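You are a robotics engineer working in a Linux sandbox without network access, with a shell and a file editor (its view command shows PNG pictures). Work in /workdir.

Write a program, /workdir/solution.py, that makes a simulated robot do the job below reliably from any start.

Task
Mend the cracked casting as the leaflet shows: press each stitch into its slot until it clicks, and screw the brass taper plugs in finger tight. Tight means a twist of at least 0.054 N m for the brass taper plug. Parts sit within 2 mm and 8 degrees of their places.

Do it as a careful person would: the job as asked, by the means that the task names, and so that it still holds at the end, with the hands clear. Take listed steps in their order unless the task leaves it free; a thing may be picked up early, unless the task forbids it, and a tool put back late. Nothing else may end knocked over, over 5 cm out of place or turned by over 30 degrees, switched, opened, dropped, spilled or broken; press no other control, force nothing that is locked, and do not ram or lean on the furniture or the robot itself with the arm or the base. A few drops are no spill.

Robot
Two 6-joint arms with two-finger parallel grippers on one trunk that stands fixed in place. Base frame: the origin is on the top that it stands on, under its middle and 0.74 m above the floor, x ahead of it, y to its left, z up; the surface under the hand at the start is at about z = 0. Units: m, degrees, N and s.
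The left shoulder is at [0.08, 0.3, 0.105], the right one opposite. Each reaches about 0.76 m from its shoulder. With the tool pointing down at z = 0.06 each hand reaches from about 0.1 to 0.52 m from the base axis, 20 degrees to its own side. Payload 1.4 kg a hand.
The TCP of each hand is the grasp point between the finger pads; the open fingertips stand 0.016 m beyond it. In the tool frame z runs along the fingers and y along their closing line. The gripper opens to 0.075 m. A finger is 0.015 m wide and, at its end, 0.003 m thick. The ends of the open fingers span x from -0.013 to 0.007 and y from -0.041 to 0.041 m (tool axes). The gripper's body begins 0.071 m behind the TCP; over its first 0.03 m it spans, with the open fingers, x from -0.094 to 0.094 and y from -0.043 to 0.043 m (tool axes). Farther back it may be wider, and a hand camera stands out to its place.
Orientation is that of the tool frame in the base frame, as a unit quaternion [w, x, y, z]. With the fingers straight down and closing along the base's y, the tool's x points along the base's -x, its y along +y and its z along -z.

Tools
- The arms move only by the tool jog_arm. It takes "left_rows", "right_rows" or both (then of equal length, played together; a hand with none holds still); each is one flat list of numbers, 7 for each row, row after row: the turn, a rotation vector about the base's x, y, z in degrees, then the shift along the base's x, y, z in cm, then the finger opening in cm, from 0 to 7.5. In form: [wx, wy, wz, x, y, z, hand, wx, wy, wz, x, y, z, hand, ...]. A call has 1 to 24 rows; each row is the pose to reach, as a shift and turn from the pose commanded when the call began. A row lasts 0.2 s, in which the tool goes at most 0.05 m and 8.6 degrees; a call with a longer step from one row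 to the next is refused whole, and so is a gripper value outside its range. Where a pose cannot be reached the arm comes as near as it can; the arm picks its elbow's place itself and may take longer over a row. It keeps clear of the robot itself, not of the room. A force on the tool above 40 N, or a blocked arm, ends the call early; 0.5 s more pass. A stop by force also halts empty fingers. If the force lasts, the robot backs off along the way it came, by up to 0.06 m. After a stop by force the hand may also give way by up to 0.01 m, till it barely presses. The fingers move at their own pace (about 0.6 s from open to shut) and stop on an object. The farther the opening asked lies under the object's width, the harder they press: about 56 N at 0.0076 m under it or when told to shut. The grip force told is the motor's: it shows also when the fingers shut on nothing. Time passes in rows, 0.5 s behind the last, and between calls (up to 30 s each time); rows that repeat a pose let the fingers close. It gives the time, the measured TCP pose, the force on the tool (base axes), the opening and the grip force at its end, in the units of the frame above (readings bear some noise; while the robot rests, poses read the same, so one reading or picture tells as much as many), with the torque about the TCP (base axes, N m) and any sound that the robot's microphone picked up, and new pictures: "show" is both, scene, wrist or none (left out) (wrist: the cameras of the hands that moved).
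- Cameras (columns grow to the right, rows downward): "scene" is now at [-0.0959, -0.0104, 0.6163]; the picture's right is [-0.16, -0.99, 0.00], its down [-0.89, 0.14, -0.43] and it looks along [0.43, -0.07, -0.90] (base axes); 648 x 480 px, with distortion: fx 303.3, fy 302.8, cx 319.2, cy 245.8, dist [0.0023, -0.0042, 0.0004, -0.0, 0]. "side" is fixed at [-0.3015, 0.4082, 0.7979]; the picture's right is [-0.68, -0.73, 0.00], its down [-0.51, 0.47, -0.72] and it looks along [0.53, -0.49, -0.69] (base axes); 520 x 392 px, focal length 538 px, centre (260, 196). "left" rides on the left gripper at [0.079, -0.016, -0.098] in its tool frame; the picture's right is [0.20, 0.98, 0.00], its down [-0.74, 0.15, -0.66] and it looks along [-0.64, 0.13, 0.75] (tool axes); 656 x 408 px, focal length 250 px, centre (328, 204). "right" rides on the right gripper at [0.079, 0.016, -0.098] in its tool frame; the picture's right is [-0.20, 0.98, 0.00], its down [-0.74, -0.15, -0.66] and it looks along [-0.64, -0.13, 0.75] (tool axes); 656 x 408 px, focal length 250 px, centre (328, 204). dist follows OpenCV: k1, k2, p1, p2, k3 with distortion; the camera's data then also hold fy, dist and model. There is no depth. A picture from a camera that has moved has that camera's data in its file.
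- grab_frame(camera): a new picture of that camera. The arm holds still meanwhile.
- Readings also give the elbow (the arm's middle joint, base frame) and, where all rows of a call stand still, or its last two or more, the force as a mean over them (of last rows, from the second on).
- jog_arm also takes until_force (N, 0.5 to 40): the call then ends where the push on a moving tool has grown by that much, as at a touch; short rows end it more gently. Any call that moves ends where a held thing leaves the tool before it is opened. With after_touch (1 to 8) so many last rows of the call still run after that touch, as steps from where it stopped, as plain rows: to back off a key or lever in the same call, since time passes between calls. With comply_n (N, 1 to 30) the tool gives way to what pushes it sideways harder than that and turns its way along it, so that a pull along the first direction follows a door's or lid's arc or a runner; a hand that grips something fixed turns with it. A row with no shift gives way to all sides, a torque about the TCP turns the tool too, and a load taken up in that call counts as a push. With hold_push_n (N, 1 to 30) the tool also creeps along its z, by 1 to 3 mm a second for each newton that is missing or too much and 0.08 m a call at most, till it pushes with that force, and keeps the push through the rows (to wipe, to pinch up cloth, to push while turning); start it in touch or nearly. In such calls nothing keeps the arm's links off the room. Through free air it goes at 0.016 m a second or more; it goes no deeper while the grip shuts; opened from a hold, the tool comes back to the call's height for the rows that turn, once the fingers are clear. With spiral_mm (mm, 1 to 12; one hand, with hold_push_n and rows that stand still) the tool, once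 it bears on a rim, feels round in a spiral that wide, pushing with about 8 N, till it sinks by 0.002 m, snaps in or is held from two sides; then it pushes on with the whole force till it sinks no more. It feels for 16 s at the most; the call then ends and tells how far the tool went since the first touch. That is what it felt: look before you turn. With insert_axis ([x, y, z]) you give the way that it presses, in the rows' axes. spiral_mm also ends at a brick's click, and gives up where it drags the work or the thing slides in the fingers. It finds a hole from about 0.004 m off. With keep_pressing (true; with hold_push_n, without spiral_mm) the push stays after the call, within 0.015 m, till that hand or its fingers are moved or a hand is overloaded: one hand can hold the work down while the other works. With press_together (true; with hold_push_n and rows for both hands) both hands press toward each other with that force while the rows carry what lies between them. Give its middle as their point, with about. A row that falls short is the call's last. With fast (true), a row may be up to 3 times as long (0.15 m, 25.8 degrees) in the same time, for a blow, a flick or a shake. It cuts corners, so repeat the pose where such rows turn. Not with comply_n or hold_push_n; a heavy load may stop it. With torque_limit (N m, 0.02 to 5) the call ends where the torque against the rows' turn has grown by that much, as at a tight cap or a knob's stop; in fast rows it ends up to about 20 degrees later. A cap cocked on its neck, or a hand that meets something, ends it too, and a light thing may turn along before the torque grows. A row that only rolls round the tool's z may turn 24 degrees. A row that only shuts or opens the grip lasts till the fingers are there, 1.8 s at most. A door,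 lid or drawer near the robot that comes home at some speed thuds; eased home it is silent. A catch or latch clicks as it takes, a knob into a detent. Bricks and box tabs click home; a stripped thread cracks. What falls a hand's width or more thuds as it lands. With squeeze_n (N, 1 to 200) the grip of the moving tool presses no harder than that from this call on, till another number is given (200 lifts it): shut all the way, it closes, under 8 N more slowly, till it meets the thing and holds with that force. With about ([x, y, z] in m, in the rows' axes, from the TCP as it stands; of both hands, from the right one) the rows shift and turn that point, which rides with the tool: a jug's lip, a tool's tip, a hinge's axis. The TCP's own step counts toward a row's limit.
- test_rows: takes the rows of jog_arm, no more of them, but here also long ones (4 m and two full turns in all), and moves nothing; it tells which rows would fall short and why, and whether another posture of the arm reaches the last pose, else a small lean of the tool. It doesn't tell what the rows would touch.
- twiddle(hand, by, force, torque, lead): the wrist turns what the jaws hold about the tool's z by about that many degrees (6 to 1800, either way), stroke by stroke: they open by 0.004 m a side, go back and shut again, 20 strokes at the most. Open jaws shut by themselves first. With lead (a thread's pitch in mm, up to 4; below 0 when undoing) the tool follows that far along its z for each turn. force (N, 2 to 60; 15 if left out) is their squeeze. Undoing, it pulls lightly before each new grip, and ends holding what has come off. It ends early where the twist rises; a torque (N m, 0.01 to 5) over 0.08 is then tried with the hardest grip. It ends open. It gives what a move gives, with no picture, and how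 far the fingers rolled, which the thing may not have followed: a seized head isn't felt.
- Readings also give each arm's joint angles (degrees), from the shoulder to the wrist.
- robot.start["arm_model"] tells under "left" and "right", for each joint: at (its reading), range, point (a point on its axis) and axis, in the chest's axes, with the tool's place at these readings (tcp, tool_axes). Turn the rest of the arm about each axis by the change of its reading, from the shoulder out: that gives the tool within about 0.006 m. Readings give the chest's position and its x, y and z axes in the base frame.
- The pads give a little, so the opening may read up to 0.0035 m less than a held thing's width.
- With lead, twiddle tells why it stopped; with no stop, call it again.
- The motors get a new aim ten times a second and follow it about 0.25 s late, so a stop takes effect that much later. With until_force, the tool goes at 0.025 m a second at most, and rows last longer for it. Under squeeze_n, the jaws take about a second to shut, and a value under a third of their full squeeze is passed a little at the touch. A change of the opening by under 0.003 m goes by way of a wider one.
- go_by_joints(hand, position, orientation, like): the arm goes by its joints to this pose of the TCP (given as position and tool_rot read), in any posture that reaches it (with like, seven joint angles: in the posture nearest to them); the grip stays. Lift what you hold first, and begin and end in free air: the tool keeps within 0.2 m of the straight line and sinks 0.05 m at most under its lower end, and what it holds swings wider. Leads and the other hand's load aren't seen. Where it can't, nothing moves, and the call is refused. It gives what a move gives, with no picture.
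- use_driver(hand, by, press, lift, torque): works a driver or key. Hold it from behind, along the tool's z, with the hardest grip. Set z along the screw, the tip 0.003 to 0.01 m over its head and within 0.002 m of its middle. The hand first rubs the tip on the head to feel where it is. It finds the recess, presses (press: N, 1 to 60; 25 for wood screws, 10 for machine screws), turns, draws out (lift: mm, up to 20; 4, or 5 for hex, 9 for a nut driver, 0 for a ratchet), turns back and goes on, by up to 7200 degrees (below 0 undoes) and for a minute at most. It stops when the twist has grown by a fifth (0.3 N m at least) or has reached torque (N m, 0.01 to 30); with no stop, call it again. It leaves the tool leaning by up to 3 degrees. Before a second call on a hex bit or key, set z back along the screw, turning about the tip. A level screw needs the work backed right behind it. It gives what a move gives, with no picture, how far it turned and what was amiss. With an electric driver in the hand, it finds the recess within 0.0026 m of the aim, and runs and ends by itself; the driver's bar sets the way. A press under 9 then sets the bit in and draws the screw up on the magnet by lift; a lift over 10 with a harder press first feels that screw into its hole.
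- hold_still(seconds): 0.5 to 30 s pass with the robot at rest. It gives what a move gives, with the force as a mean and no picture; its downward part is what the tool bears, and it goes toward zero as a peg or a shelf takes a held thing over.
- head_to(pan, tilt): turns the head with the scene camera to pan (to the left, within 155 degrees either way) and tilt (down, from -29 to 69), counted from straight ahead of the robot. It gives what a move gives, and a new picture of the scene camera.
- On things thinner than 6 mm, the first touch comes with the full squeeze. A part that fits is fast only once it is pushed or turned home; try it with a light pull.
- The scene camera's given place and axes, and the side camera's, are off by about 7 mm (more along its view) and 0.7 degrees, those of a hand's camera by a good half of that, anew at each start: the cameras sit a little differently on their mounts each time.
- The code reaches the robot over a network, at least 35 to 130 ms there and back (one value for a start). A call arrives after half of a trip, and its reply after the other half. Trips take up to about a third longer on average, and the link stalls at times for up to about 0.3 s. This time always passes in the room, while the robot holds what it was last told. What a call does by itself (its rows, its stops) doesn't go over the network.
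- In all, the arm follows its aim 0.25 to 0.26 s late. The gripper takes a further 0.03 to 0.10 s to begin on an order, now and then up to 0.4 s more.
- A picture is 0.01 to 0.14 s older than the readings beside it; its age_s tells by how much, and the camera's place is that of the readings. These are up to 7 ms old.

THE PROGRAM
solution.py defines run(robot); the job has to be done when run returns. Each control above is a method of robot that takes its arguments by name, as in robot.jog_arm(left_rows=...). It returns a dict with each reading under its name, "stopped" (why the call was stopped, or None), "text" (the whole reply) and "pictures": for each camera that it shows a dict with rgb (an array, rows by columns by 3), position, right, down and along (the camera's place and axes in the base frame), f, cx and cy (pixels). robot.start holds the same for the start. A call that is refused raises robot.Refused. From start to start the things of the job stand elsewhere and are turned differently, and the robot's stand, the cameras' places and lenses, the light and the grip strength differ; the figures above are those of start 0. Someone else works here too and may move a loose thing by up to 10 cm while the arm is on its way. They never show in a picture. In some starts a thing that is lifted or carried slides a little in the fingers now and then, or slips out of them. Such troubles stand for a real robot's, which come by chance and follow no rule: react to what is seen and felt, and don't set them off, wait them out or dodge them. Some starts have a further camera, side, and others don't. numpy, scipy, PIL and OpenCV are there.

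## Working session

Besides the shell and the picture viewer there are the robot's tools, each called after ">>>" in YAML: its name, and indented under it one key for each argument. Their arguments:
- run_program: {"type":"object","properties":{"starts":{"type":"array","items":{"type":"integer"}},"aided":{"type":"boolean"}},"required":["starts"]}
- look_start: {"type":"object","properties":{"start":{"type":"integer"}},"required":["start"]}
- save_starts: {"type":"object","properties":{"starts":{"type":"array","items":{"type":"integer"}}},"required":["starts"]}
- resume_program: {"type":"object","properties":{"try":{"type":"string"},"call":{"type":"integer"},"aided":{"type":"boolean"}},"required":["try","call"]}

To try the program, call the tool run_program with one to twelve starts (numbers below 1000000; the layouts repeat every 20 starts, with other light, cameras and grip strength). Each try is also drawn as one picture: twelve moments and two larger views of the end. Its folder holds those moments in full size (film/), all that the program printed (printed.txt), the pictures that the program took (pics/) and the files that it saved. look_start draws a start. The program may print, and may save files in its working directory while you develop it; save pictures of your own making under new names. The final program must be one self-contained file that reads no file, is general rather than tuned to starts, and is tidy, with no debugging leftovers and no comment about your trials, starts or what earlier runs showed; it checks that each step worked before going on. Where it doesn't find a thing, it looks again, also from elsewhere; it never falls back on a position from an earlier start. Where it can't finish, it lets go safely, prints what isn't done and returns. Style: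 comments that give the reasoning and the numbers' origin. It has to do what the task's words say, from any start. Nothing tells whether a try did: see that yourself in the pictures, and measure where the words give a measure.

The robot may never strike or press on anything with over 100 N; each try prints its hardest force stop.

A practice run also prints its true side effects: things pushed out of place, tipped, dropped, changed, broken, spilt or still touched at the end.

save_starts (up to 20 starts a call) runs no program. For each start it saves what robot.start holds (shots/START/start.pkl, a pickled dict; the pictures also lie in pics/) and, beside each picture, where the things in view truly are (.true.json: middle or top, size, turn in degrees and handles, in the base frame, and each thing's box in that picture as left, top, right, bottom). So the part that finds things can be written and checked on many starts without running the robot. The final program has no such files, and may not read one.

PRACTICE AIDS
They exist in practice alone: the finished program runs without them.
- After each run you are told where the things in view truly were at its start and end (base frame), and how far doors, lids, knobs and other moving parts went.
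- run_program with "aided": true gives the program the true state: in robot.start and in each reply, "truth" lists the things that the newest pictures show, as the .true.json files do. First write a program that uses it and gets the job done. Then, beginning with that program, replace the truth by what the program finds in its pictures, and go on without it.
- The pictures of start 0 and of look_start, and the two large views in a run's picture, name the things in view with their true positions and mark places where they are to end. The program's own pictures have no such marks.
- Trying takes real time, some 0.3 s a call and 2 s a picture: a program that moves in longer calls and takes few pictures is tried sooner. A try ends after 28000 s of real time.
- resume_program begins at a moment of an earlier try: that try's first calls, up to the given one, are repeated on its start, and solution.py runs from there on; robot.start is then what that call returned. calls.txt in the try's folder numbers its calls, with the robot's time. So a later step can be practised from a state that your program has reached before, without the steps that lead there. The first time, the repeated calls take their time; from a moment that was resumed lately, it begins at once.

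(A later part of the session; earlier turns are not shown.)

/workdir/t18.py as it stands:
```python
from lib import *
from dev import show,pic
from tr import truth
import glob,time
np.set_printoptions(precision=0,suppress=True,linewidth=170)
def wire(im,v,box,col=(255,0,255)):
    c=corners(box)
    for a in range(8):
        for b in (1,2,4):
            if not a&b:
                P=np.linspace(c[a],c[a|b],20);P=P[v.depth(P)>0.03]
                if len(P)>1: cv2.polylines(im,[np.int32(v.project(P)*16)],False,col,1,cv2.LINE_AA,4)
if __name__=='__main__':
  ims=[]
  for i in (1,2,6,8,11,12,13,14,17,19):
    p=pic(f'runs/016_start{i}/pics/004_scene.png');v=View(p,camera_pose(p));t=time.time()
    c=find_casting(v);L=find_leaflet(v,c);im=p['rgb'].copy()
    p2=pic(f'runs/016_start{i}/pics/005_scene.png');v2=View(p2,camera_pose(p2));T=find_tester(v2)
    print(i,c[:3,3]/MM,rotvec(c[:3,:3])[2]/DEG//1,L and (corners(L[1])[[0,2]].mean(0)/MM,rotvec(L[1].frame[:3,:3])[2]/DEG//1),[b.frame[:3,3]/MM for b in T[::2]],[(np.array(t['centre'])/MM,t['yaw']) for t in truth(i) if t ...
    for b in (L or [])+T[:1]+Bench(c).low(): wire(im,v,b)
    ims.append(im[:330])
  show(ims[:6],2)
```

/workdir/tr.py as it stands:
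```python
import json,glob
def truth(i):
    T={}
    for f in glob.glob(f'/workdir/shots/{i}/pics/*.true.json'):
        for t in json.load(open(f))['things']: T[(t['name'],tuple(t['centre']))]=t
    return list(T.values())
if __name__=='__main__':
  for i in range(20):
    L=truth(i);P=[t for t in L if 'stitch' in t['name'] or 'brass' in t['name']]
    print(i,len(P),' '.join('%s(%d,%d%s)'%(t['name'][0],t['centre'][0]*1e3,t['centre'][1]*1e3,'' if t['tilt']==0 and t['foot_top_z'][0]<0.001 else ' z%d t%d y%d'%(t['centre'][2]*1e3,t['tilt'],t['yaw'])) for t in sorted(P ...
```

View /workdir/start0/pics/000_scene.png

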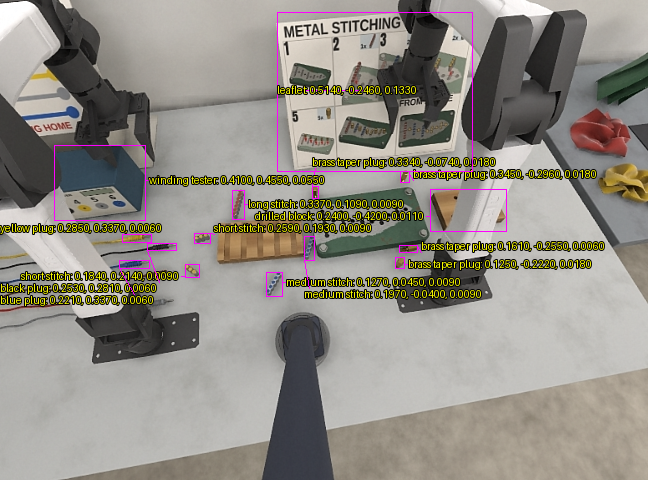

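```bash
cd /workdir && for f in x_common.py e6.py e7.py e8.py e9.py; do echo "=== $f"; cat $f; done; python3 tr.py
```

```text
=== x_common.py
# ---- dev
import pickle,os,time
np.set_printoptions(precision=2,suppress=True,linewidth=170)
LOG=[]
def vec(T): return np.r_[T[:3,3]/MM,rotvec(T[:3,:3]@DOWN)/DEG]
def jmove(h,T,**kw):
    q0=solve_joints(h.aim,h.side);q1=h.model.readings_for(T);assert room_to_limits(q1)>0,q1
    for n in range(1,200):
        Ts=[links(q0+(q1-q0)*i/n,h.side)[0] for i in range(n+1)]
        if all(norm(difference(a,b)[0])<0.035 and norm(difference(a,b)[1])<8*DEG for a,b in zip(Ts,Ts[1:])): break
    for i in range(1,n): Ts[i][2,3]=max(Ts[i][2,3],min(Ts[0][2,3],Ts[-1][2,3]))
    return h.jog(Ts[1:],**kw)
def find_casting_coarse(view,casting,places,span,yaws=(-6,-3,0,3,6),heights=(-20,-10,0,10,20),sig=spread(30,5)):
    shape=mouths(places)
    tries=sorted((slide(view,shape,nudged(casting,np.r_[0,0,z*MM,0,0,a*DEG]),span) for a in yaws for z in heights),key=lambda t:-t[0])
    fits=[fit_pose([(view,shape)],casting,sig,(8,6,4,3,2,2),start=f) for _,f in tries[:4]]
    return max(fits,key=lambda f:f.matched)
def scene_casting(robot):
    p=robot.head_to(pan=-15,tilt=58)['pictures']['scene'];v=View(p,camera_pose(p))
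    P=v.on_plane(np.argwhere(v.paint('green')>0.5)[:,::-1],CASTING_TOP)
    P=P[(P[:,0]>0.1)&(P[:,0]<0.41)&(P[:,1]>-0.5)&(P[:,1]<0.1)]
    c=(np.percentile(P,2,0)+np.percentile(P,98,0))/2
    f=find_casting_coarse(v,pose(c),PLACES,12,heights=(0,),sig=spread((20,20,0.1),(0.1,0.1,5)))
    print('scene',c/MM,vec(f.frame@pose([0,0,0],DOWN)),f.matched,f.in_sight)
    return f.frame
def see_casting(h,casting,places,v=None):
    v=v or h.look();sp,tu=h.model.uncertainty()
    if sp>3*MM or tu>1*DEG: f=find_casting_coarse(v,casting,places,60)
    else: f=fit_pose([(v,mouths(places))],casting,spread(10,3),(8,5,3,2,2))
    T0=h.where()
    if f.matched>25 and f.matched>0.5*f.in_sight:
        h.model.learn(inv(T0)@f.frame,casting,f.weight);v.camera=h.where()@h.mount
    print('cast',f.matched,f.in_sight,'unc %.1f %.2f'%(sp/MM,tu/DEG),offset(h.where(),T0)/spread(1,1))
    return v
def calibrate(h,casting):
    for x,y,z,yaw,pitch,roll in ((0.03,0,0.11,0,0,0),(0.02,0.06,0.09,40,-10,8),(-0.02,0.07,0.1,90,10,0),(0.02,-0.05,0.09,-50,0,-8),(-0.04,-0.04,0.08,-100,15,0),(0.03,-0.06,0.07,0,10,0)):
        T=pose(carry(casting,[x,y,z-CASTING_TOP]),pointing_down(yaw*DEG,pitch*DEG,roll*DEG))
        if h.reaches(T,4*DEG): jmove(h,T);see_casting(h,casting,PLACES)
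def dump(name,*o):
    for x in o:
        if isinstance(x,Hand): x._r=x.robot;x.robot=None
    d=[{k:v for k,v in x.__dict__.items() if k not in('_r','model','reply')}|{'m':x.model.__dict__} if isinstance(x,Hand) else x for x in o]
    pickle.dump(d,open(name,'wb'))
    for x in o:
        if isinstance(x,Hand): x.robot=x._r
def load(name,robot):
    out=[]
    for d in pickle.load(open(name,'rb')):
        if isinstance(d,dict) and 'm' in d:
            h=Hand(robot,d['name']);h.model.__dict__.update(d.pop('m'));h.__dict__.update(d);h.robot=robot;d=h
        out.append(d)
    return out
FF=np.array([0.07,0.1,0.12,0.5,0.5,0.6])*DEG
def settle(h,T,n=2,tol=0.4*MM):
    A=lambda q:links(q,h.side)[0]
    if norm(difference(T,h.where())[0])>3*MM or norm(difference(T,h.where())[1])>3*DEG: h.line(T)
    for i in range(n):
        qd=h.model.readings_for(T);e=qd-h.joints
        h.jog([A(qd+FF*np.tanh(e/(0.15*DEG)))]*3)
        if norm(difference(T,h.where())[0])<tol: break
def tell(h,tag=''):
    r=h.reply;print(tag,'at',vec(h.where()),'aim-read',difference(h.aim,h.read)[0]/MM,'F',h.force,'M',r[h.name+'_moment'],'gap %.1f'%(h.gap/MM),r[h.name+'_gripper_force'],r['stopped'],{k:v for k,v in r.items() if k not in KEYS})
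def tr(h,name,x=0.29):
    return [(t['centre'],t['yaw'],t['tilt'],t['foot_top_z']) for t in h.reply['truth'] if name in t['name']]
KEYS=[a+b for a in('left','right') for b in ('_position','_tool_rot','_force','_moment','_finger_gap','_gripper_force','_joint angles','_elbow'," joints allow a turn about the tool's z of")]+['stopped','text','time_s','chest position','chest axes','head pan, tilt','truth','pictures','arm_model','left_mean force']
def pv(T): return np.r_[T[:3,3]/MM,rotvec(T[:3,:3])/DEG]
def anchor(h):
    r=h.reply;n=h.name
    h.take(h.robot.go_by_joints(hand=n,position=r[n+'_position'],orientation=r[n+'_tool_rot'],like=r[n+'_joint angles']))
    w,x,y,z=r[n+'_tool_rot'];h.aim=pose(r[n+'_position'],Rotation.from_quat([x,y,z,w]).as_matrix())
_dump=dump
def dump(name,*o):
    print('DUMP',name,'at time',max(x.reply['time_s'] for x in o if isinstance(x,Hand)));_dump(name,*o)
def tr(h,name):
    P=h.where()[:3,3];L=[t for t in h.reply['truth'] if name in t['name']]
    if not L: return None
    t=min(L,key=lambda t:norm(t['centre']-P));return (t['centre'],t['yaw'],t['tilt'],t['foot_top_z'])
=== e6.py
def run(robot):
    t0=time.time()
    h,casting,z=load('/workdir/runs/013_start7/s11.pkl',robot)
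    S=casting@pose(PLACES[7][1]);rest=PLACES[:2]+PLACES[3:]
    def G(yaw,z): return S@pose([0,0,z],rot_z(yaw*DEG))@pose([0,0.6*MM,0.026+FINGERTIP],DOWN)
    def turn(a,b,z,dz,step=8,**kw):
        n=int(np.ceil(abs(b-a)/step))
        return h.jog([h.aim_for(G(a+(b-a)*k/n,z+dz*k/n)) for k in range(1,n+1)],**kw)
    def rep(tag):
        r=h.reply;x={k:v for k,v in r.items() if k not in KEYS and 'mean' not in k}
        print(tag,'lag6 %.2f'%((solve_joints(h.aim,-1)-h.joints)/DEG)[5],'F',h.force,'Mz',r['right_moment'][2],'gap %.1f'%(h.gap/MM),r['right_gripper_force'],r['stopped'] or '',x or '')
    a=-60
    for sq,lim in ((10,None),(20,None),(20,0.1),(20,0.15),(35,0.2),(200,None)):
        h.grip(0.022);turn(a,0,z,0,step=20,fast=True);settle(h,G(0,z));h.look();print(sq,lim,tr(h,'brass'))
        h.grip(0.0,squeeze_n=sq);rep('grip')
        if lim: turn(0,-40,z,0,step=2,torque_limit=lim);rep('lim');a=vec(h.where())[5];print(a);continue
        for a in range(-5,-41,-5):
            turn(a+5,a,z,0,step=2.5);rep(a)
    h.grip(0.022);h.look();print(tr(h,'brass'))
    print(time.time()-t0)
=== e7.py
def run(robot):
    h,casting=load('/workdir/runs/004_start7/state.pkl',robot)
    h.opening=0.015
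    for pitch in (0,38,44,50,56,0,-38,-44,-50,-56):
        for yaw in (90,-90):
            R=pointing_down(yaw*DEG,pitch*DEG);tips=grid([-4.3*MM,6.8*MM],[0],[FINGERTIP])@R.T;low=-tips[:,2].min()
            T=pose(carry(casting,[-0.032,0.07*np.sign(R[1,2]+1e-6),low]),R)
            if h.reaches(T) and h.reaches(raised(T,0.04)): break
        else: print(pitch,'no reach');continue
        jmove(h,raised(T,0.04));see_casting(h,casting,PLACES)
        h.line(raised(T,-0.008),step=3*MM,until_force=7);st=h.reply['stopped'];F=h.force;z0=h.where()[2,3]-T[2,3];see_casting(h,casting,PLACES)
        print('PITCH',pitch,yaw,'tip height by model %.1f, by picture %.1f'%(z0/MM,(h.where()[2,3]-T[2,3])/MM),F,st)
        h.line(raised(T,0.04))
=== e8.py
def jpath(h,qs,**kw):
    aims=[];q0=solve_joints(h.aim,h.side)
    for q1 in qs:
        for n in range(1,200):
            Ts=[links(q0+(q1-q0)*i/n,h.side)[0] for i in range(n+1)]
            if all(norm(difference(a,b)[0])<0.04 and norm(difference(a,b)[1])<8*DEG for a,b in zip(Ts,Ts[1:])): break
        aims+=Ts[1:];q0=q1
    return h.jog(aims,**kw)
def run(robot):
    for n in ('right','left'):
        h=Hand(robot,n);q=h.joints.copy();q[1]-=10*DEG
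        p=np.array([-80,-10,105,70,90,0])*DEG;print(vec(links(p,h.side)[0]))
        print(jpath(h,[q,p]),h.reply['stopped'])
    robot.head_to(pan=-15,tilt=58);robot.head_to(pan=20,tilt=58)
=== e9.py
def run(robot):
    h=Hand(robot,'right');rng=np.random.default_rng(int(abs(robot.start['pictures']['scene']['position'][0])*1e5));out=[]
    q0=h.joints
    while len(out)<220:
        c=np.array([0.06,-0.3]) if rng.random()<0.6 else np.zeros(2)
        a=rng.uniform(-80,80)*DEG;r=rng.uniform(0.06,0.17)
        T=pose([c[0]+r*cos(a),c[1]+r*sin(a),rng.choice([0.025,0.06])],pointing_down(rng.uniform(-np.pi,np.pi),rng.choice([0,0,15,-15,30,-30,45])*DEG))
        q=solve_joints(T,-1)
        if room_to_limits(q)<2*DEG: continue
        aims=[links(q0+(q-q0)*k/8,-1)[0] for k in range(1,9)];h.opening=0.025
        try: rep=robot.test_rows(right_rows=h.rows(aims))
        except robot.Refused as e: out.append((T,q,'REF '+str(e)));continue
        out.append((T,q,rep['text']))
    pickle.dump(out,open('probe.pkl','wb'))
0 10 b(334,-74) b(345,-296) b(327,-477) b(161,-255 z6 t90 y3) b(125,-222) l(337,109) m(127,45) m(197,-40) s(259,193) s(184,214) | lea(514,-246,-91) win(410,455,-90) dri(240,-420,-90)
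1 10 b(199,-314) b(170,-252) b(233,-581) b(383,-139) b(204,-472) l(189,-167) m(186,-83) m(197,-7) s(391,-38) s(382,14) | lea(523,-308,-87) win(460,405,-90)
2 10 b(464,-244) b(424,-227) b(268,-366 z6 t90 y-151) b(242,-415) b(271,-393) l(246,-4) m(414,53) m(205,157) s(446,-1) s(425,172) | dri(216,-282,-77)
3 10 b(350,-195) b(124,-336) b(129,-123) b(129,-11) b(337,-319) l(326,274) m(139,202) m(127,114) s(192,64) s(349,181) | dri(240,-320,-90) lea(529,-140,-96) gro(240,180,-90)
4 10 b(205,-611) b(335,-237) b(341,-508) b(242,-470 z29 t0 y-56) b(160,-509) l(173,-68) m(272,132) m(185,28) s(360,-293) s(324,151) | lea(523,-302,-87) win(410,405,-90) dri(266,-471,-92)
5 8 b(349,-349) b(411,-187) b(226,-554) l(387,125) m(176,6 z25 t0 y-93) m(396,43) s(358,189) s(260,220) | win(460,455,-90) dri(290,-420,-90) lea(558,-154,-86)
6 10 b(331,-516) b(425,-398) b(225,-484) b(276,-331) b(430,-446) l(368,219) m(440,88) m(247,62) s(239,-214) s(390,-27) | dri(340,-420,-90)
7 10 b(393,-200) b(256,-526) b(375,-505) b(384,-264) b(327,-462) l(315,210) m(212,119) m(186,-134) s(403,-112) s(182,-33) | dri(302,-388,-114) win(460,455,-90)
8 10 b(459,-455) b(240,-607) b(294,-421) b(455,-247) b(304,-645) l(234,-277) m(226,-66) m(305,132) s(338,45 z25 t0 y-93) s(386,96) | win(510,355,-90)
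9 10 b(383,-401) b(192,-533) b(354,-600) b(229,-560) b(359,-445) l(199,5) m(177,-85) m(361,93) s(384,-70) s(391,-210) | win(460,355,-90) lea(549,-194,-93)
10 10 b(223,-560) b(310,-344) b(336,-419 z6 t90 y55) b(144,-335) b(173,-430 z6 t90 y87) l(131,-101) m(342,85) m(370,157 z5 t90 y-54) s(140,-24) s(134,-160) | dri(259,-409,-112) win(410,455,-90)
11 10 b(458,-33) b(453,-78) b(235,-276) b(308,-274) b(432,-340) l(227,130) m(354,265) m(244,-4) s(225,-228) s(446,79) | dri(340,-370,-90) gro(359,160,-82)
12 10 b(415,-347) b(256,1 z6 t90 y17) b(258,-296) b(425,-428) b(278,-421) l(248,202) m(223,48) m(446,-174) s(341,241) s(460,-22) | gro(340,130,-90)
13 10 b(252,-241) b(310,-370) b(455,-350) b(388,-592) b(244,-576) l(438,-152) m(413,-38) m(303,183) s(264,-39) s(221,-76) | win(510,405,-90)
14 10 b(223,-360) b(285,-509) b(452,-330) b(331,-235 z31 t12 y15) b(255,-444 z6 t90 y67) l(244,102) m(357,166) m(264,28) s(248,-66) s(436,-138) | win(510,405,-90)
15 10 b(394,-325) b(371,-398) b(196,-270) b(176,-229) b(241,-531) l(388,146) m(397,-6) m(175,-50) s(205,219) s(359,90) | win(460,455,-90) lea(554,-186,-97)
16 10 b(168,-191) b(367,-514) b(400,-341) b(251,-532) b(371,-280) l(402,85) m(175,29) m(261,202) s(413,10) s(372,15) | win(460,455,-90) dri(290,-420,-90)
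17 9 b(160,-485) b(152,-379) b(358,-298) b(202,-366) l(138,-221) m(127,-33) m(334,49) s(352,-73) s(349,-173) | win(410,405,-90) dri(240,-470,-90)
18 10 b(400,-464) b(221,-431) b(354,-404) b(208,-490) b(192,-229) l(348,224) m(369,14) m(206,39) s(224,123 z15 t90 y-113) s(296,204) | win(460,455,-90) dri(290,-420,-90)
19 9 b(362,-496) b(174,-620) b(354,-417) b(130,-499) l(125,-60) m(320,82) m(254,110) s(119,-124) s(154,40) | win(410,355,-90) lea(529,-218,-90)
```

```bash
cd /workdir && cat t20.py t22.py; ls runs; time python3 t25.py
```

```text
from t18 import *
import pickle,sys
def views_of(run):
    S=pickle.load(open(f'runs/{run}/survey.pkl','rb'));tall=[Box(b[1],b[2]) for b in S['tall']];V=[]
    for d in S['views']:
        v=View(d['pic'],d['tool']@d['mount'])
        V.append(v.behind([carry(d['tool'],p) for s in(-1,1) for p in finger_pieces(d['gap'],s)]+[corners(b) for b in tall]))
    T={}
    for d in S['views']:
        for t in d['truth'] or []: T[(t['name'],tuple(t['centre']))]=t
    return S,V,Bench(S['casting'],tall),list(T.values())
def tint(v):
    im=(np.sqrt(v.light.clip(0,1.3)/1.3)*255).astype('u1');im[v.hidden>0]=im[v.hidden>0]//2+np.uint8([0,60,0]);return im
if __name__=='__main__':
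    S,V,B,T=views_of(sys.argv[1]);B.blocks=find_blocks(V);ims=[]
    for v in V[:12]:
        im=tint(v)
        for b in B.low(): wire(im,v,b)
        ims.append(cv2.resize(im,None,fx=0.7,fy=0.7,interpolation=cv2.INTER_AREA))
    print([(b.frame[:3,3]/MM,b.half*2/MM) for b in B.blocks]);show(ims,3)
from t20 import *
KIND={'long stitch':'long','medium stitch':'medium','short stitch':'short','brass taper plug':'plug'}
def shift_of(P,T):
    d=[]
    for t in T:
        if t['name'] in KIND:
            c=[p for p in P if p.kind==KIND[t['name']] and norm(p.middle()-t['centre'])<0.03]
            if c: d.append(c[0].middle()-t['centre'])
    return np.median(d,0)*[1,1,0]
def judge(P,T,verbose=True):
    s=shift_of(P,T);used=set();L=[]
    for t in T:
        if t['name'] not in KIND: continue
        c=[p for p in P if norm(p.middle()-s-t['centre'])<0.012]
        if not c: L.append('MISS %s%s'%(t['name'][:4],np.array(t['centre'])/MM));continue
        p=c[0];used.add(id(p));e=p.middle()-s-t['centre'];tilt=np.arccos(p.frame[2,2].clip(-1,1))/DEG
        bad=p.kind!=KIND[t['name']] or abs(tilt-t['tilt'])>6 or abs(e[2])>0.003
        L.append(('BAD(%s t%d/%d z%d)'%(p.kind,tilt,t['tilt'],e[2]/MM) if bad else '')+'%s%s%.2f'%(t['name'][0],'*' if t['tilt'] else '',p.score))
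    print(' '.join(L),'| false:',' '.join('%s%s%.2f'%(p.kind[0]+('' if upright(p.frame) else '*'),p.middle()/MM,p.score) for p in P if id(p) not in used and p.score>0.25))
RUNS=['018_start10']+['019_start%d'%i for i in (20,22,23,24,34)]
if __name__=='__main__':
  import lib
  if len(sys.argv)>2: lib.KIT={k:9 for k in KIT};lib.FOUND=0.25
  for r in RUNS:
    S,V,B,T=views_of(r);V=V[:int(sys.argv[1])];t=time.time();B.blocks=find_blocks(V);P=find_parts(B,V);print(r,'%.0fs'%(time.time()-t),len(B.blocks),end=' ');judge(P,T)
002_start0
003_start0
003_start10
003_start3
003_start7
004_start3
004_start7
005_start7
006_start7
007_start7
008_start7
009_start7
010_start7
011_start7
012_start7
013_start7
014_start7
015_start7
016_start1
016_start11
016_start12
016_start13
016_start14
016_start17
016_start19
016_start2
016_start6
016_start8
017_start0
018_start10
019_start20
019_start22
019_start23
019_start24
019_start25
019_start34
019_start37
019_start38
020_start25
018_start10 357 l:ry0 | m:ly0 | m:lz0>0@374,142 lx48>-32@350,31 ry0 | s:ry0 | s:ry0 | p:ry-29>-29@150,-509 ry0 | p:NONE[ 174. -429.    6.] | p:ry0t | p:NONE[ 338. -419.    6.] | p:ry0 | 
019_start20 363 l:ry0 | m:ry0 | m:NONE[193. -45.   9.] | s:ly0>0@350,30 ry0 | s:ly0>0@350,30 ry0 | p:ry0 | p:lx29>29@330,10 ry0 | p:ry0 | p:ry0 | p:NONE[ 159. -261.    6.] | 
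019_start22 577 l:ly0 | m:ly15 | m:ry15 | s:ly-15 | s:ly0>0@410,110 ry29 | p:ry0 | p:ry0 | p:NONE[ 270. -364.    6.] | p:ry0 | p:ry0 | 
019_start23 440 l:ly0 | m:ry0 | m:ry15 | s:ry0t | s:ly0 | p:rx-30t>-29@150,-449 ry0 | p:rx0 | p:ry0 | p:ry0 | p:rx0 | 
019_start24 337 l:ry0 | m:ry14 | m:ry-15 | s:ry0 | s:ly0>0@370,70 ry14 | p:ry0 | p:ry0 | p:ry0 | p:ry0 | p:ry0 | 
019_start34 464 l:ry0 | m:ly40 | m:ry0t | s:ry0 | s:ry0 | p:ry0t | p:ry0 | p:rx-10>0@210,-209 ry0 | p:rx0 | p:rx48t>-42@210,-449 ry0 | 
real	0m45.581s
user	0m44.024s
sys	0m1.577s
```

```bash
cd /workdir && for f in e3.py e4.py e5.py; do echo "=== $f"; cat $f; done; for r in 010 011 012 013; do echo "== $r"; cut -c1-220 runs/${r}_start7/printed.txt | head -42; done
```

```text
=== e3.py
def run(robot):
    h,casting=load('/workdir/runs/004_start7/state.pkl',robot)
    off=casting[:3,3]-[0.29,-0.18,0.024]
    P=pose(np.array([0.186,-0.134,0])+off,rot_z(-35*DEG));shape=part_shape('medium')
    G=pose([4.75*MM,0,0.009+FINGERTIP],DOWN)
    h.opening=0.03
    jmove(h,raised(P@G,0.06))
    for z in (0.04,0.014):
        settle(h,raised(P@G,z));v=h.look()
        s,f=slide(v,shape,P,15);f=fit_pose([(v,shape)],P,spread((10,10,2),(0.5,0.5,10)),start=f)
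        print(s,f.matched,f.in_sight,pv(f.frame));P=f.frame
    settle(h,P@G);tell(h,'at grasp');h.look()
    h.grip(0.0);tell(h,'grip');h.look()
    held=inv(h.where())@P
    h.line(raised(h.where(),0.06));v=h.look();tell(h,'lift');print(tr(h,'medium'))
    f=fit_pose([(v,shape)],h.where()@held,spread((2,0.5,2),(1,3,1)));print(f.matched,f.in_sight,pv(held),pv(inv(h.where())@f.frame))
    held=inv(h.where())@f.frame
    S=casting@pose(PLACES[2][1])
    jmove(h,raised(S,0.03)@inv(held))
    for z in (0.012,0.004,0.003):
        settle(h,raised(S,z)@inv(held));v=see_casting(h,casting,PLACES);print('err',offset(h.where()@held,S)/spread(1,1),tr(h,'medium'))
    dump('state.pkl',h,casting,held)
    for k in range(5):
        h.jog([shifted(h.aim,[0,0,-d*MM]) for d in (1,2,3,3)]);tell(h,'down');h.look();print('err',offset(h.where()@held,S)/spread(1,1),tr(h,'medium'))
=== e4.py
def run(robot):
    h,casting,held=load('/workdir/runs/006_start7/state.pkl',robot)
    S=casting@pose(PLACES[2][1]);rest=PLACES[:2]+PLACES[3:]
    held[:3,3]=np.array([6.2,-0.6,22.4])*MM
    def err():
        v=h.look();f=fit_pose([(v,mouths(rest))],casting,spread(10,3),(8,5,3,2,2))
        T=casting@inv(f.frame)@h.where();return offset(T@held,S)/spread(1,1),f
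    def rep(tag):
        r=h.reply;x={k:v for k,v in r.items() if k not in KEYS and 'mean' not in k};F=h.force;st=r['stopped']
        e1,f=err();print(tag,e1,'lead',difference(h.aim,h.read)[0]/MM,F,h.force,st,x,tr(h,'medium'));return f
    G=raised(S,1.5*MM)@inv(held)
    for k in range(2):
        settle(h,G);e0,f=err();h.model.learn(inv(h.where())@f.frame,casting,f.weight)
    for k in range(6):
        A=h.aim;h.jog([raised(A,-d*MM) for d in (1,2,2.5,2.5)]);rep('down')
    A=h.aim;h.jog([raised(A,difference(h.read,h.aim)[0][2])]*2);rep('relax')
    h.grip(0.022);rep('open')
    h.line(raised(h.where(),0.02));h.grip(0.0);f=rep('up');h.model.learn(inv(h.where())@f.frame,casting,f.weight)
    settle(h,S@pose([1*MM,0,0.014+FINGERTIP],DOWN));f=rep('above')
    dump('state.pkl',h,casting,held)
    for k in range(9):
        A=h.aim;h.jog([raised(A,-d*MM) for d in (1,2,2.5,2.5)]);rep('press')
        if h.force[2]>32: break
    h.jog([raised(h.aim,d*MM) for d in (10,20,30)]);rep('off')
=== e5.py
def run(robot):
    h,casting,held=load('/workdir/runs/010_start7/state.pkl',robot);h.take(robot.start);anchor(h)
    off=casting[:3,3]-[0.29,-0.18,0.024];rest=PLACES[:2]+PLACES[3:]
    P=pose(np.array([0.384,-0.264,0])+off,rot_z(-2*DEG));shape=part_shape('plug')
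    G=pose([0,0.6*MM,0.026+FINGERTIP],DOWN)
    h.line(raised(h.where(),0.03));h.opening=0.03
    jmove(h,raised(P@G,0.045))
    for z in (0.035,0.014):
        settle(h,raised(P@G,z));v=h.look()
        s,f=slide(v,shape,P,15);f=fit_pose([(v,shape)],P,spread((10,10,1),(0.5,0.5,10)),start=f)
        print(s,f.matched,f.in_sight,pv(f.frame));P=f.frame
    settle(h,P@G);h.look()
    h.grip(0.0);tell(h,'grip');h.look()
    held=inv(h.where())@P
    h.line(raised(h.where(),0.05));v=h.look();print(tr(h,'brass'))
    f=fit_pose([(v,shape)],h.where()@held,spread((2,1,1),(1,3,1)));print(f.matched,f.in_sight,pv(held),pv(inv(h.where())@f.frame))
    held=inv(h.where())@f.frame
    S=casting@pose(PLACES[7][1],rot_z(0*DEG))
    jmove(h,raised(S,0.03)@inv(held))
    def err():
        v=h.look();f=fit_pose([(v,mouths(rest))],casting,spread(10,3),(8,5,3,2,2))
        T=casting@inv(f.frame)@h.where();return offset(T@held,S)/spread(1,1),f
    def rep(tag):
        r=h.reply;x={k:v for k,v in r.items() if k not in KEYS and 'mean' not in k};F=h.force;st=r['stopped']
        e1,f=err();print(tag,e1,'lead',difference(h.aim,h.read)[0]/MM,F,h.force,st,x,tr(h,'brass'));return f
    for z in (0.012,0.003,0.003):
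        settle(h,raised(S,z)@inv(held));f=rep('hover');h.model.learn(inv(h.where())@f.frame,casting,f.weight)
    for k in range(7):
        A=h.aim;h.jog([raised(A,-d*MM) for d in (1,2,3,3)]);rep('down')
        if h.force[2]>4: break
    dump('state.pkl',h,casting,held)
    for k in range(4):
        h.take(robot.twiddle(hand='right',by=240,force=15,torque=0.07));h.opening=h.gap;h.aim=h.read;rep('twiddle')
== 010
down [-0.31  0.84 -0.77  0.02 -0.09  0.18] lead [ 1.18 -0.49 -0.55] [1.1 1.1 0.7] [1.6 0.5 0.8] None {} ([0.284, -0.165, 0.032], -89.0, 1, [0.023, 0.04])
down [-0.09  0.15 -2.02 -0.17 -0.32  0.17] lead [ 1.28 -0.29 -1.85] [ 1.3  0.7 -0.3] [0.6 0.4 0.7] None {} ([0.284, -0.166, 0.03], -89.0, 1, [0.022, 0.039])
down [ 0.05  0.01 -4.07 -0.08 -0.38  0.1 ] lead [ 0.98  0.11 -2.05] [0.  1.2 1. ] [0.4 0.2 0. ] None {} ([0.284, -0.166, 0.028], -89.0, 1, [0.02, 0.037])
down [ 0.03  0.02 -5.48 -0.07 -0.43  0.09] lead [ 1.38  0.01 -2.75] [-1.9 -0.8  5.3] [-0.9 -0.6  5.1] None {} ([0.284, -0.166, 0.027], -89.0, 1, [0.018, 0.036])
down [-0.02  0.07 -5.52  0.18 -0.25 -0.1 ] lead [ 1.38  0.31 -4.75] [ 1.9  0.9 13.3] [ 1.7  0.9 13. ] None {} ([0.284, -0.166, 0.027], -90.0, 0, [0.018, 0.036])
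down [-0.02  0.09 -5.56  0.35 -0.35 -0.19] lead [ 1.78 -0.49 -6.85] [ 3.2 -0.6 18.6] [ 2.3 -0.4 20.4] None {} ([0.284, -0.166, 0.027], -90.0, 0, [0.018, 0.036])
relax [-0.04  0.09 -5.51  0.28 -0.24 -0.19] lead [ 1.38 -0.79 -1.2 ] [-3.2 -1.6  1.5] [-2.8 -2.4  1. ] None {} ([0.284, -0.166, 0.027], -90.0, 0, [0.018, 0.036])
open [ 0.11 -4.68 -5.17 -1.14 -0.52  0.03] lead [ 1.48  2.91 -1.8 ] [-2.1 -3.3  2.1] [-2.1 -1.9  1.9] None {} ([0.284, -0.166, 0.026], -90.0, 0, [0.017, 0.034])
up [ 1.36 -3.52 13.96 -0.94 -0.71  0.09] lead [-0.34 -0.34  0.25] [2.3 0.8 0.2] [ 1.2 -0.3 -1.3] None {} ([0.284, -0.166, 0.026], -90.0, 0, [0.017, 0.034])
above [-6.1  -0.88  8.39  0.35 -0.16 -0.62] lead [ 0.59 -0.91 -0.37] [-2.6 -1.3 -0.1] [-3.2 -0.9 -0.6] None {} ([0.284, -0.166, 0.026], -90.0, 0, [0.017, 0.034])
DUMP state.pkl at time 90.8
press [-6.57 -1.1   7.07  0.17  0.03 -0.64] lead [ 0.79 -0.71 -1.27] [0.2 0.6 0.8] [ 0.  -0.9  0.5] None {} ([0.284, -0.166, 0.026], -90.0, 0, [0.017, 0.034])
press [-7.52 -1.6   4.59  0.06  0.26 -0.62] lead [ 1.49 -0.21 -1.47] [-0.1  0.1  1.4] [0.2 0.7 1.9] None {} ([0.284, -0.166, 0.026], -90.0, 1, [0.017, 0.034])
press [-7.85 -1.82  3.48  0.08  0.32 -0.6 ] lead [ 2.09 -0.21 -2.77] [ 0.6 -0.4  4.3] [0.5 0.2 4.6] None {'heard': 'snap'} ([0.284, -0.166, 0.025], -90.0, 0, [0.016, 0.033])
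press [-7.86 -1.84  3.41  0.07  0.33 -0.59] lead [ 2.19 -0.41 -4.37] [ 1.7  0.3 13.4] [-0.4 -0.6 12.8] None {} ([0.284, -0.166, 0.025], -90.0, 0, [0.016, 0.033])
press [-7.9  -1.83  3.37  0.11  0.25 -0.6 ] lead [ 2.29 -0.21 -6.57] [ 3.6  0.3 19.8] [ 3.2  1.9 20.5] None {} ([0.284, -0.166, 0.025], -90.0, 0, [0.016, 0.033])
press [-7.94 -1.79  3.41  0.34  0.32 -0.63] lead [ 2.99 -0.11 -8.67] [ 3.3  0.2 21.3] [ 3.1  0.5 23. ] None {} ([0.284, -0.166, 0.025], -90.0, 0, [0.016, 0.033])
press [-7.96 -1.74  3.38  0.46  0.25 -0.66] lead [ 4.29  0.59 -9.97] [ 4.   0.6 27.4] [ 3.9  0.8 26.8] None {} ([0.284, -0.166, 0.025], -90.0, 0, [0.016, 0.033])
press [-7.96 -1.69  3.37  0.63  0.04 -0.68] lead [  4.69   0.79 -11.27] [ 4.2  0.2 27.6] [ 4.2 -0.2 28.1] None {} ([0.284, -0.166, 0.025], -90.0, 0, [0.016, 0.033])
press [-7.96 -1.7   3.35  0.82 -0.16 -0.65] lead [  5.19   0.89 -12.67] [ 5.   1.  31.8] [ 4.6  0.6 31.1] None {} ([0.284, -0.166, 0.025], -90.0, 0, [0.016, 0.033])
off [-4.77 -1.   13.96  0.3   0.07 -0.61] lead [-0.41 -0.91  1.23] [ 0.2  0.4 -1.5] [ 0.4 -0.7 -2.2] None {} ([0.284, -0.166, 0.025], -90.0, 0, [0.016, 0.033])
== 011
0.8416844606399536 32 33 [ 379.87 -273.07   -0.57   -0.2    -0.17   -2.4 ]
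0.8631013035774231 33 38 [ 381.42 -273.25   -0.66   -0.17   -0.19   -1.23]
grip at [ 380.46 -272.91   42.05   -0.08   -0.13   -1.27] aim-read [-0.79  0.29  0.47] F [-3.3 -0.3  0.7] M [-0.01, 0.0, -0.05] gap 11.0 52.2 None {'right_mean force': [-1.65, -0.12, 0.06]}
([0.386, -0.264, 0.065], 28.0, 0, [0.047, 0.083])
18 18 [ -0.77  -0.27  42.72   0.05 179.93   0.14] [ -0.23  -0.99  42.62   0.07 179.94   0.23]
hover [ 1.03 -0.18 11.87 -0.09 -0.09 -0.13] lead [-1.95 -0.04  0.09] [3.3 1.9 0.4] [ 3.   0.1 -0.3] None {} ([0.281, -0.187, 0.055], 29.0, 0, [0.037, 0.073])
hover [ 0.66 -0.37  2.98 -0.01 -0.17 -0.07] lead [-2.03 -0.01  0.67] [ 0.1  1.1 -1. ] [ 0.   0.5 -0.9] None {} ([0.281, -0.187, 0.046], 30.0, 0, [0.028, 0.064])
hover [ 0.17 -0.52  2.7  -0.06 -0.01 -0.08] lead [-0.46  0.39  0.36] [2.8 0.9 0.4] [1.9 1.2 0.2] None {} ([0.28, -0.187, 0.046], 30.0, 0, [0.028, 0.064])
down [-1.72 -1.35  0.82 -0.2   0.3  -0.07] lead [ 1.04  0.99 -0.94] [ 1.1 -0.3  0.8] [1.4 0.3 0.4] None {} ([0.279, -0.188, 0.044], 30.0, 0, [0.026, 0.062])
down [ 0.73 -0.17 -1.77  0.04 -0.11 -0.11] lead [-0.86 -0.31 -0.94] [ 0.4 -0.7  1.7] [-0.1 -0.4  1.2] None {} ([0.281, -0.187, 0.041], 30.0, 1, [0.023, 0.059])
down [ 0.82 -0.17 -2.77  0.02 -0.3  -0.15] lead [-0.96 -0.21 -2.64] [ 5.4  1.4 10.8] [ 4.3  1.7 10.4] None {} ([0.281, -0.187, 0.04], 30.0, 0, [0.023, 0.058])
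DUMP state.pkl at time 155.5
twiddle [-0.22  2.13 -4.5   1.59  0.54 97.29] lead [0. 0. 0.] [ 0.   0.1 -0.1] [ 0.9  0.2 -0.4] the twist at the wrist rose to the torque asked for {'fingers rolled': 78.0, 'strokes': 3} ([0.281, -0.187, 0.04], -51.0, 0,
twiddle [ 0.86  0.24 -7.4  -0.23  1.37 38.85] lead [0. 0. 0.] [0.9 0.2 0.9] [1.2 0.2 0.8] None {'fingers rolled': 240.0, 'strokes': 5} ([0.281, -0.187, 0.039], 28.0, 0, [0.021, 0.057])
twiddle [ 1.    0.75 -9.95  0.31  1.75 47.08] lead [ 0.   0.  -0.1] [-0.1 -0.3 -0.1] [-1.1 -0.9 -0.9] the twist at the wrist rose to the torque asked for {'fingers rolled': 166.0, 'strokes': 4} ([0.281, -0.187, 0.038], 1
twiddle [  1.01   0.65 -10.02   0.25   1.84  36.92] lead [0. 0. 0.] [ 0.6 -0.5  0.2] [-0.1  0.   0.8] the twist at the wrist rose to the torque asked for {'fingers rolled': 8.0, 'strokes': 2} ([0.281, -0.187, 0.038], 160
== 012
0.07 [ 280.76 -196.47   54.42   -1.01    0.49  -44.9 ] gap 22.0 279.9 None {'fingers rolled': 120.0, 'strokes': 2} ([0.281, -0.187, 0.036], -176.0, 0, [0.019, 0.054])
0.07 [ 281.63 -196.81   53.58   -0.74    0.59  -24.26] gap 22.1 305.7 the twist at the wrist rose to the torque asked for {'fingers rolled': 97.0, 'strokes': 3} ([0.281, -0.187, 0.036], 74.0, 0, [0.018, 0.054])
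0.08 [ 278.41 -195.16   51.6     0.09    0.89   38.11] gap 20.3 330.0 None {'fingers rolled': 120.0, 'strokes': 3} ([0.281, -0.187, 0.035], -52.0, 0, [0.018, 0.053])
0.08 [ 278.55 -196.06   49.31    0.09    1.45   42.28] gap 19.4 346.3 None {'fingers rolled': 120.0, 'strokes': 3} ([0.281, -0.187, 0.035], -168.0, 0, [0.017, 0.053])
0.1 [ 281.55 -197.98   51.74   -1.4    -0.02  -77.87] gap 19.6 355.1 None {'fingers rolled': 120.0, 'strokes': 2} ([0.281, -0.187, 0.034], 73.0, 0, [0.017, 0.052])
0.1 [ 282.35 -198.68   51.19   -2.27    0.66  -76.97] gap 19.8 372.2 None {'fingers rolled': 120.0, 'strokes': 2} ([0.281, -0.187, 0.034], -47.0, 0, [0.016, 0.052])
0.13 [ 283.19 -196.37   49.99   -2.65    1.98  -76.28] gap 20.2 388.8 None {'fingers rolled': 120.0, 'strokes': 2} ([0.281, -0.187, 0.033], -166.0, 0, [0.016, 0.051])
0.16 [ 284.01 -208.29   43.11   -7.05   -1.26  -55.45] gap 0.0 443.0 the grip shut on nothing {'fingers rolled': 91.0, 'strokes': 4} ([0.281, -0.187, 0.033], 81.0, 0, [0.015, 0.051])
0.2 [ 284.01 -208.29   43.11   -7.05   -1.26  -55.45] gap 0.0 446.1 the jaws are shut, and hold nothing {'fingers rolled': 0.0, 'strokes': 0} ([0.281, -0.187, 0.033], 81.0, 0, [0.015, 0.051])
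0.25 [ 284.01 -208.29   43.01   -7.05   -1.26  -55.45] gap 0.0 449.2 the jaws are shut, and hold nothing {'fingers rolled': 0.0, 'strokes': 0} ([0.281, -0.187, 0.033], 81.0, 0, [0.015, 0.051])
0.3 [ 283.91 -208.29   43.01   -7.05   -1.26  -55.45] gap 0.0 452.3 the jaws are shut, and hold nothing {'fingers rolled': 0.0, 'strokes': 0} ([0.281, -0.187, 0.033], 81.0, 0, [0.015, 0.051])
0.4 [ 283.91 -208.29   43.01   -7.05   -1.26  -55.45] gap 0.0 455.4 the jaws are shut, and hold nothing {'fingers rolled': 0.0, 'strokes': 0} ([0.281, -0.187, 0.033], 81.0, 0, [0.015, 0.051])
0.6 [ 283.91 -208.29   43.01   -7.05   -1.26  -55.45] gap 0.0 458.4 the jaws are shut, and hold nothing {'fingers rolled': 0.0, 'strokes': 0} ([0.281, -0.187, 0.033], 81.0, 0, [0.015, 0.051])
1.0 [ 283.91 -208.29   43.11   -7.05   -1.26  -55.45] gap 0.0 461.5 the jaws are shut, and hold nothing {'fingers rolled': 0.0, 'strokes': 0} ([0.281, -0.187, 0.033], 81.0, 0, [0.015, 0.051])
== 013
first lag [ 0.12 -0.17  0.04  0.48  0.1   1.78] F [ 3.   0.8 -1.8] M [0.01, 0.06, 0.05] gap 11.0 52.2 None {} ([0.281, -0.187, 0.04], -29.0, 0, [0.022, 0.058])
open [-1.69 -0.05  0.2  -0.34  0.    0.2 ] ([0.281, -0.187, 0.04], -8.0, 0, [0.022, 0.058])
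0 lag [-0.2  -0.13  0.18  0.39 -0.18  1.81] F [ 2.7 -0.5  1.2] M [0.12, -0.08, 0.03] gap 12.6 17.2 None {} DUMP s0.pkl at time 171.8
open [-0.59 -0.13  0.31 -0.27  0.03  0.14] ([0.281, -0.187, 0.039], -180.0, 0, [0.022, 0.057])
1 lag [-0.41 -0.08  0.03  0.5  -0.41  1.67] F [1.7 0.9 0.3] M [0.11, -0.07, 0.04] gap 12.8 16.7 None {} DUMP s1.pkl at time 184.9
open [-0.94  0.17  0.5  -0.25  0.06 -0.04] ([0.281, -0.187, 0.039], 5.0, 0, [0.021, 0.056])
2 lag [ 0.12 -0.29  0.37  0.17  0.08  1.93] F [2.9 0.  2.5] M [0.01, -0.12, 0.05] gap 12.8 17.6 None {} DUMP s2.pkl at time 198.0
open [-0.6   0.08  0.23 -0.2   0.07  0.03] ([0.281, -0.187, 0.038], -170.0, 0, [0.02, 0.056])
3 lag [ 0.03 -0.32  0.26  0.33 -0.17  2.19] F [2.4 0.  1.1] M [0.08, -0.08, 0.05] gap 12.4 17.6 None {} DUMP s3.pkl at time 211.1
open [-0.54  0.17  0.35 -0.22  0.17  0.02] ([0.281, -0.187, 0.037], 14.0, 0, [0.019, 0.055])
4 lag [ 0.12 -0.03  0.11  0.33  0.22  2.14] F [2.2 0.  3.2] M [0.09, -0.09, 0.03] gap 12.2 19.4 None {} DUMP s4.pkl at time 224.2
open [-0.51  0.43  0.25 -0.11  0.05 -0.04] ([0.281, -0.187, 0.036], -162.0, 0, [0.019, 0.054])
5 lag [-0.15 -0.17  0.23  0.2   0.04  1.92] F [ 3.1 -0.1  0.7] M [0.08, -0.1, 0.04] gap 11.3 20.9 None {} DUMP s5.pkl at time 237.5
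open [-0.27 -0.23  0.09 -0.24  0.06  0.09] ([0.281, -0.187, 0.036], 33.0, 0, [0.018, 0.054])
6 lag [-0.03 -0.07  0.13  0.34 -0.02  2.08] F [2.8 0.5 0.8] M [0.1, -0.07, 0.07] gap 11.3 19.7 None {} DUMP s6.pkl at time 250.8
open [-0.06 -0.36  0.18 -0.14 -0.02  0.12] ([0.281, -0.187, 0.035], -147.0, 0, [0.017, 0.053])
7 lag [ 0.09 -0.06  0.08  0.39  0.31  2.13] F [ 2.8 -0.1  3.4] M [0.03, -0.12, 0.02] gap 11.3 17.7 None {} DUMP s7.pkl at time 264.1
open [ 0.04  0.06  0.27 -0.08  0.09 -0.07] ([0.281, -0.187, 0.034], 36.0, 0, [0.017, 0.052])
8 lag [-0.06 -0.37  0.33  0.14 -0.18  2.01] F [ 2.1 -0.4  0.9] M [0.12, -0.05, 0.03] gap 11.3 17.5 None {} DUMP s8.pkl at time 277.6
([0.281, -0.187, 0.034], -148.0, 0, [0.016, 0.051])
open [ 0.13 -0.36  0.21 -0.13 -0.02  0.18] ([0.281, -0.187, 0.034], -147.0, 0, [0.016, 0.051])
9 lag [ 0.18 -0.32  0.46  0.    0.06  2.16] F [2.9 0.  0.9] M [0.11, -0.1, 0.02] gap 11.2 19.8 None {} DUMP s9.pkl at time 292.1
([0.281, -0.187, 0.033], 33.0, 0, [0.015, 0.051])
open [-0.14 -0.33  0.22 -0.14  0.06  0.08] ([0.281, -0.187, 0.033], 37.0, 0, [0.015, 0.051])
10 lag [ 0.03 -0.19  0.11  0.36 -0.04  2.08] F [2.7 0.9 0.5] M [0.09, -0.09, 0.03] gap 11.3 22.8 None {} DUMP s10.pkl at time 306.9
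([0.281, -0.187, 0.032], -148.0, 0, [0.014, 0.05])
open [ 0.1   0.3   0.15 -0.08 -0.03  0.02] ([0.281, -0.187, 0.032], -148.0, 0, [0.014, 0.05])
11 lag [-0.1  -0.2   0.24  0.22 -0.11  2.3 ] F [2.2 0.  0. ] M [0.05, -0.08, 0.12] gap 11.3 18.9 None {} DUMP s11.pkl at time 321.3
([0.281, -0.187, 0.031], 33.0, 0, [0.014, 0.049])
open [-0.07 -0.22  0.11 -0.14 -0.01  0.06] ([0.281, -0.187, 0.031], 33.0, 0, [0.014, 0.049])
12 lag [-0.01 -0.06  0.22  0.29 -0.24  2.04] F [ 3.6 -0.2  1.8] M [0.01, 0.0, 0.07] gap 11.3 16.0 None {} DUMP s12.pkl at time 337.2
([0.281, -0.187, 0.031], 30.0, 0, [0.014, 0.049])
open [-0.27 -0.25  0.23  0.01 -0.    0.1 ] ([0.281, -0.187, 0.031], 30.0, 0, [0.014, 0.049])
13 lag [ 0.03 -0.53  0.61 -0.06 -0.11  2.2 ] F [ 2.6 -0.4  1.2] M [0.03, -0.02, 0.07] gap 11.3 16.3 None {} DUMP s13.pkl at time 353.5
([0.281, -0.187, 0.031], 30.0, 0, [0.014, 0.049])
open [-0.07 -0.09  0.11 -0.07  0.02  0.14] ([0.281, -0.187, 0.031], 30.0, 0, [0.014, 0.049])
14 lag [-0.    0.07  0.    0.56 -0.16  2.13] F [2.9 0.1 3.8] M [0.0, 0.0, 0.09] gap 11.3 16.7 None {} DUMP s14.pkl at time 370.2
([0.281, -0.187, 0.031], 30.0, 0, [0.014, 0.049])
open [ 0.07 -0.09  0.07 -0.08 -0.04  0.1 ] ([0.281, -0.187, 0.031], 30.0, 0, [0.014, 0.049])
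15 lag [-0.25 -0.17  0.23  0.26 -0.35  2.06] F [ 2.4 -0.9  3.8] M [0.05, -0.02, 0.14] gap 11.3 16.7 None {} DUMP s15.pkl at time 386.9
([0.281, -0.187, 0.031], 30.0, 0, [0.014, 0.049])
299.7908766269684
```

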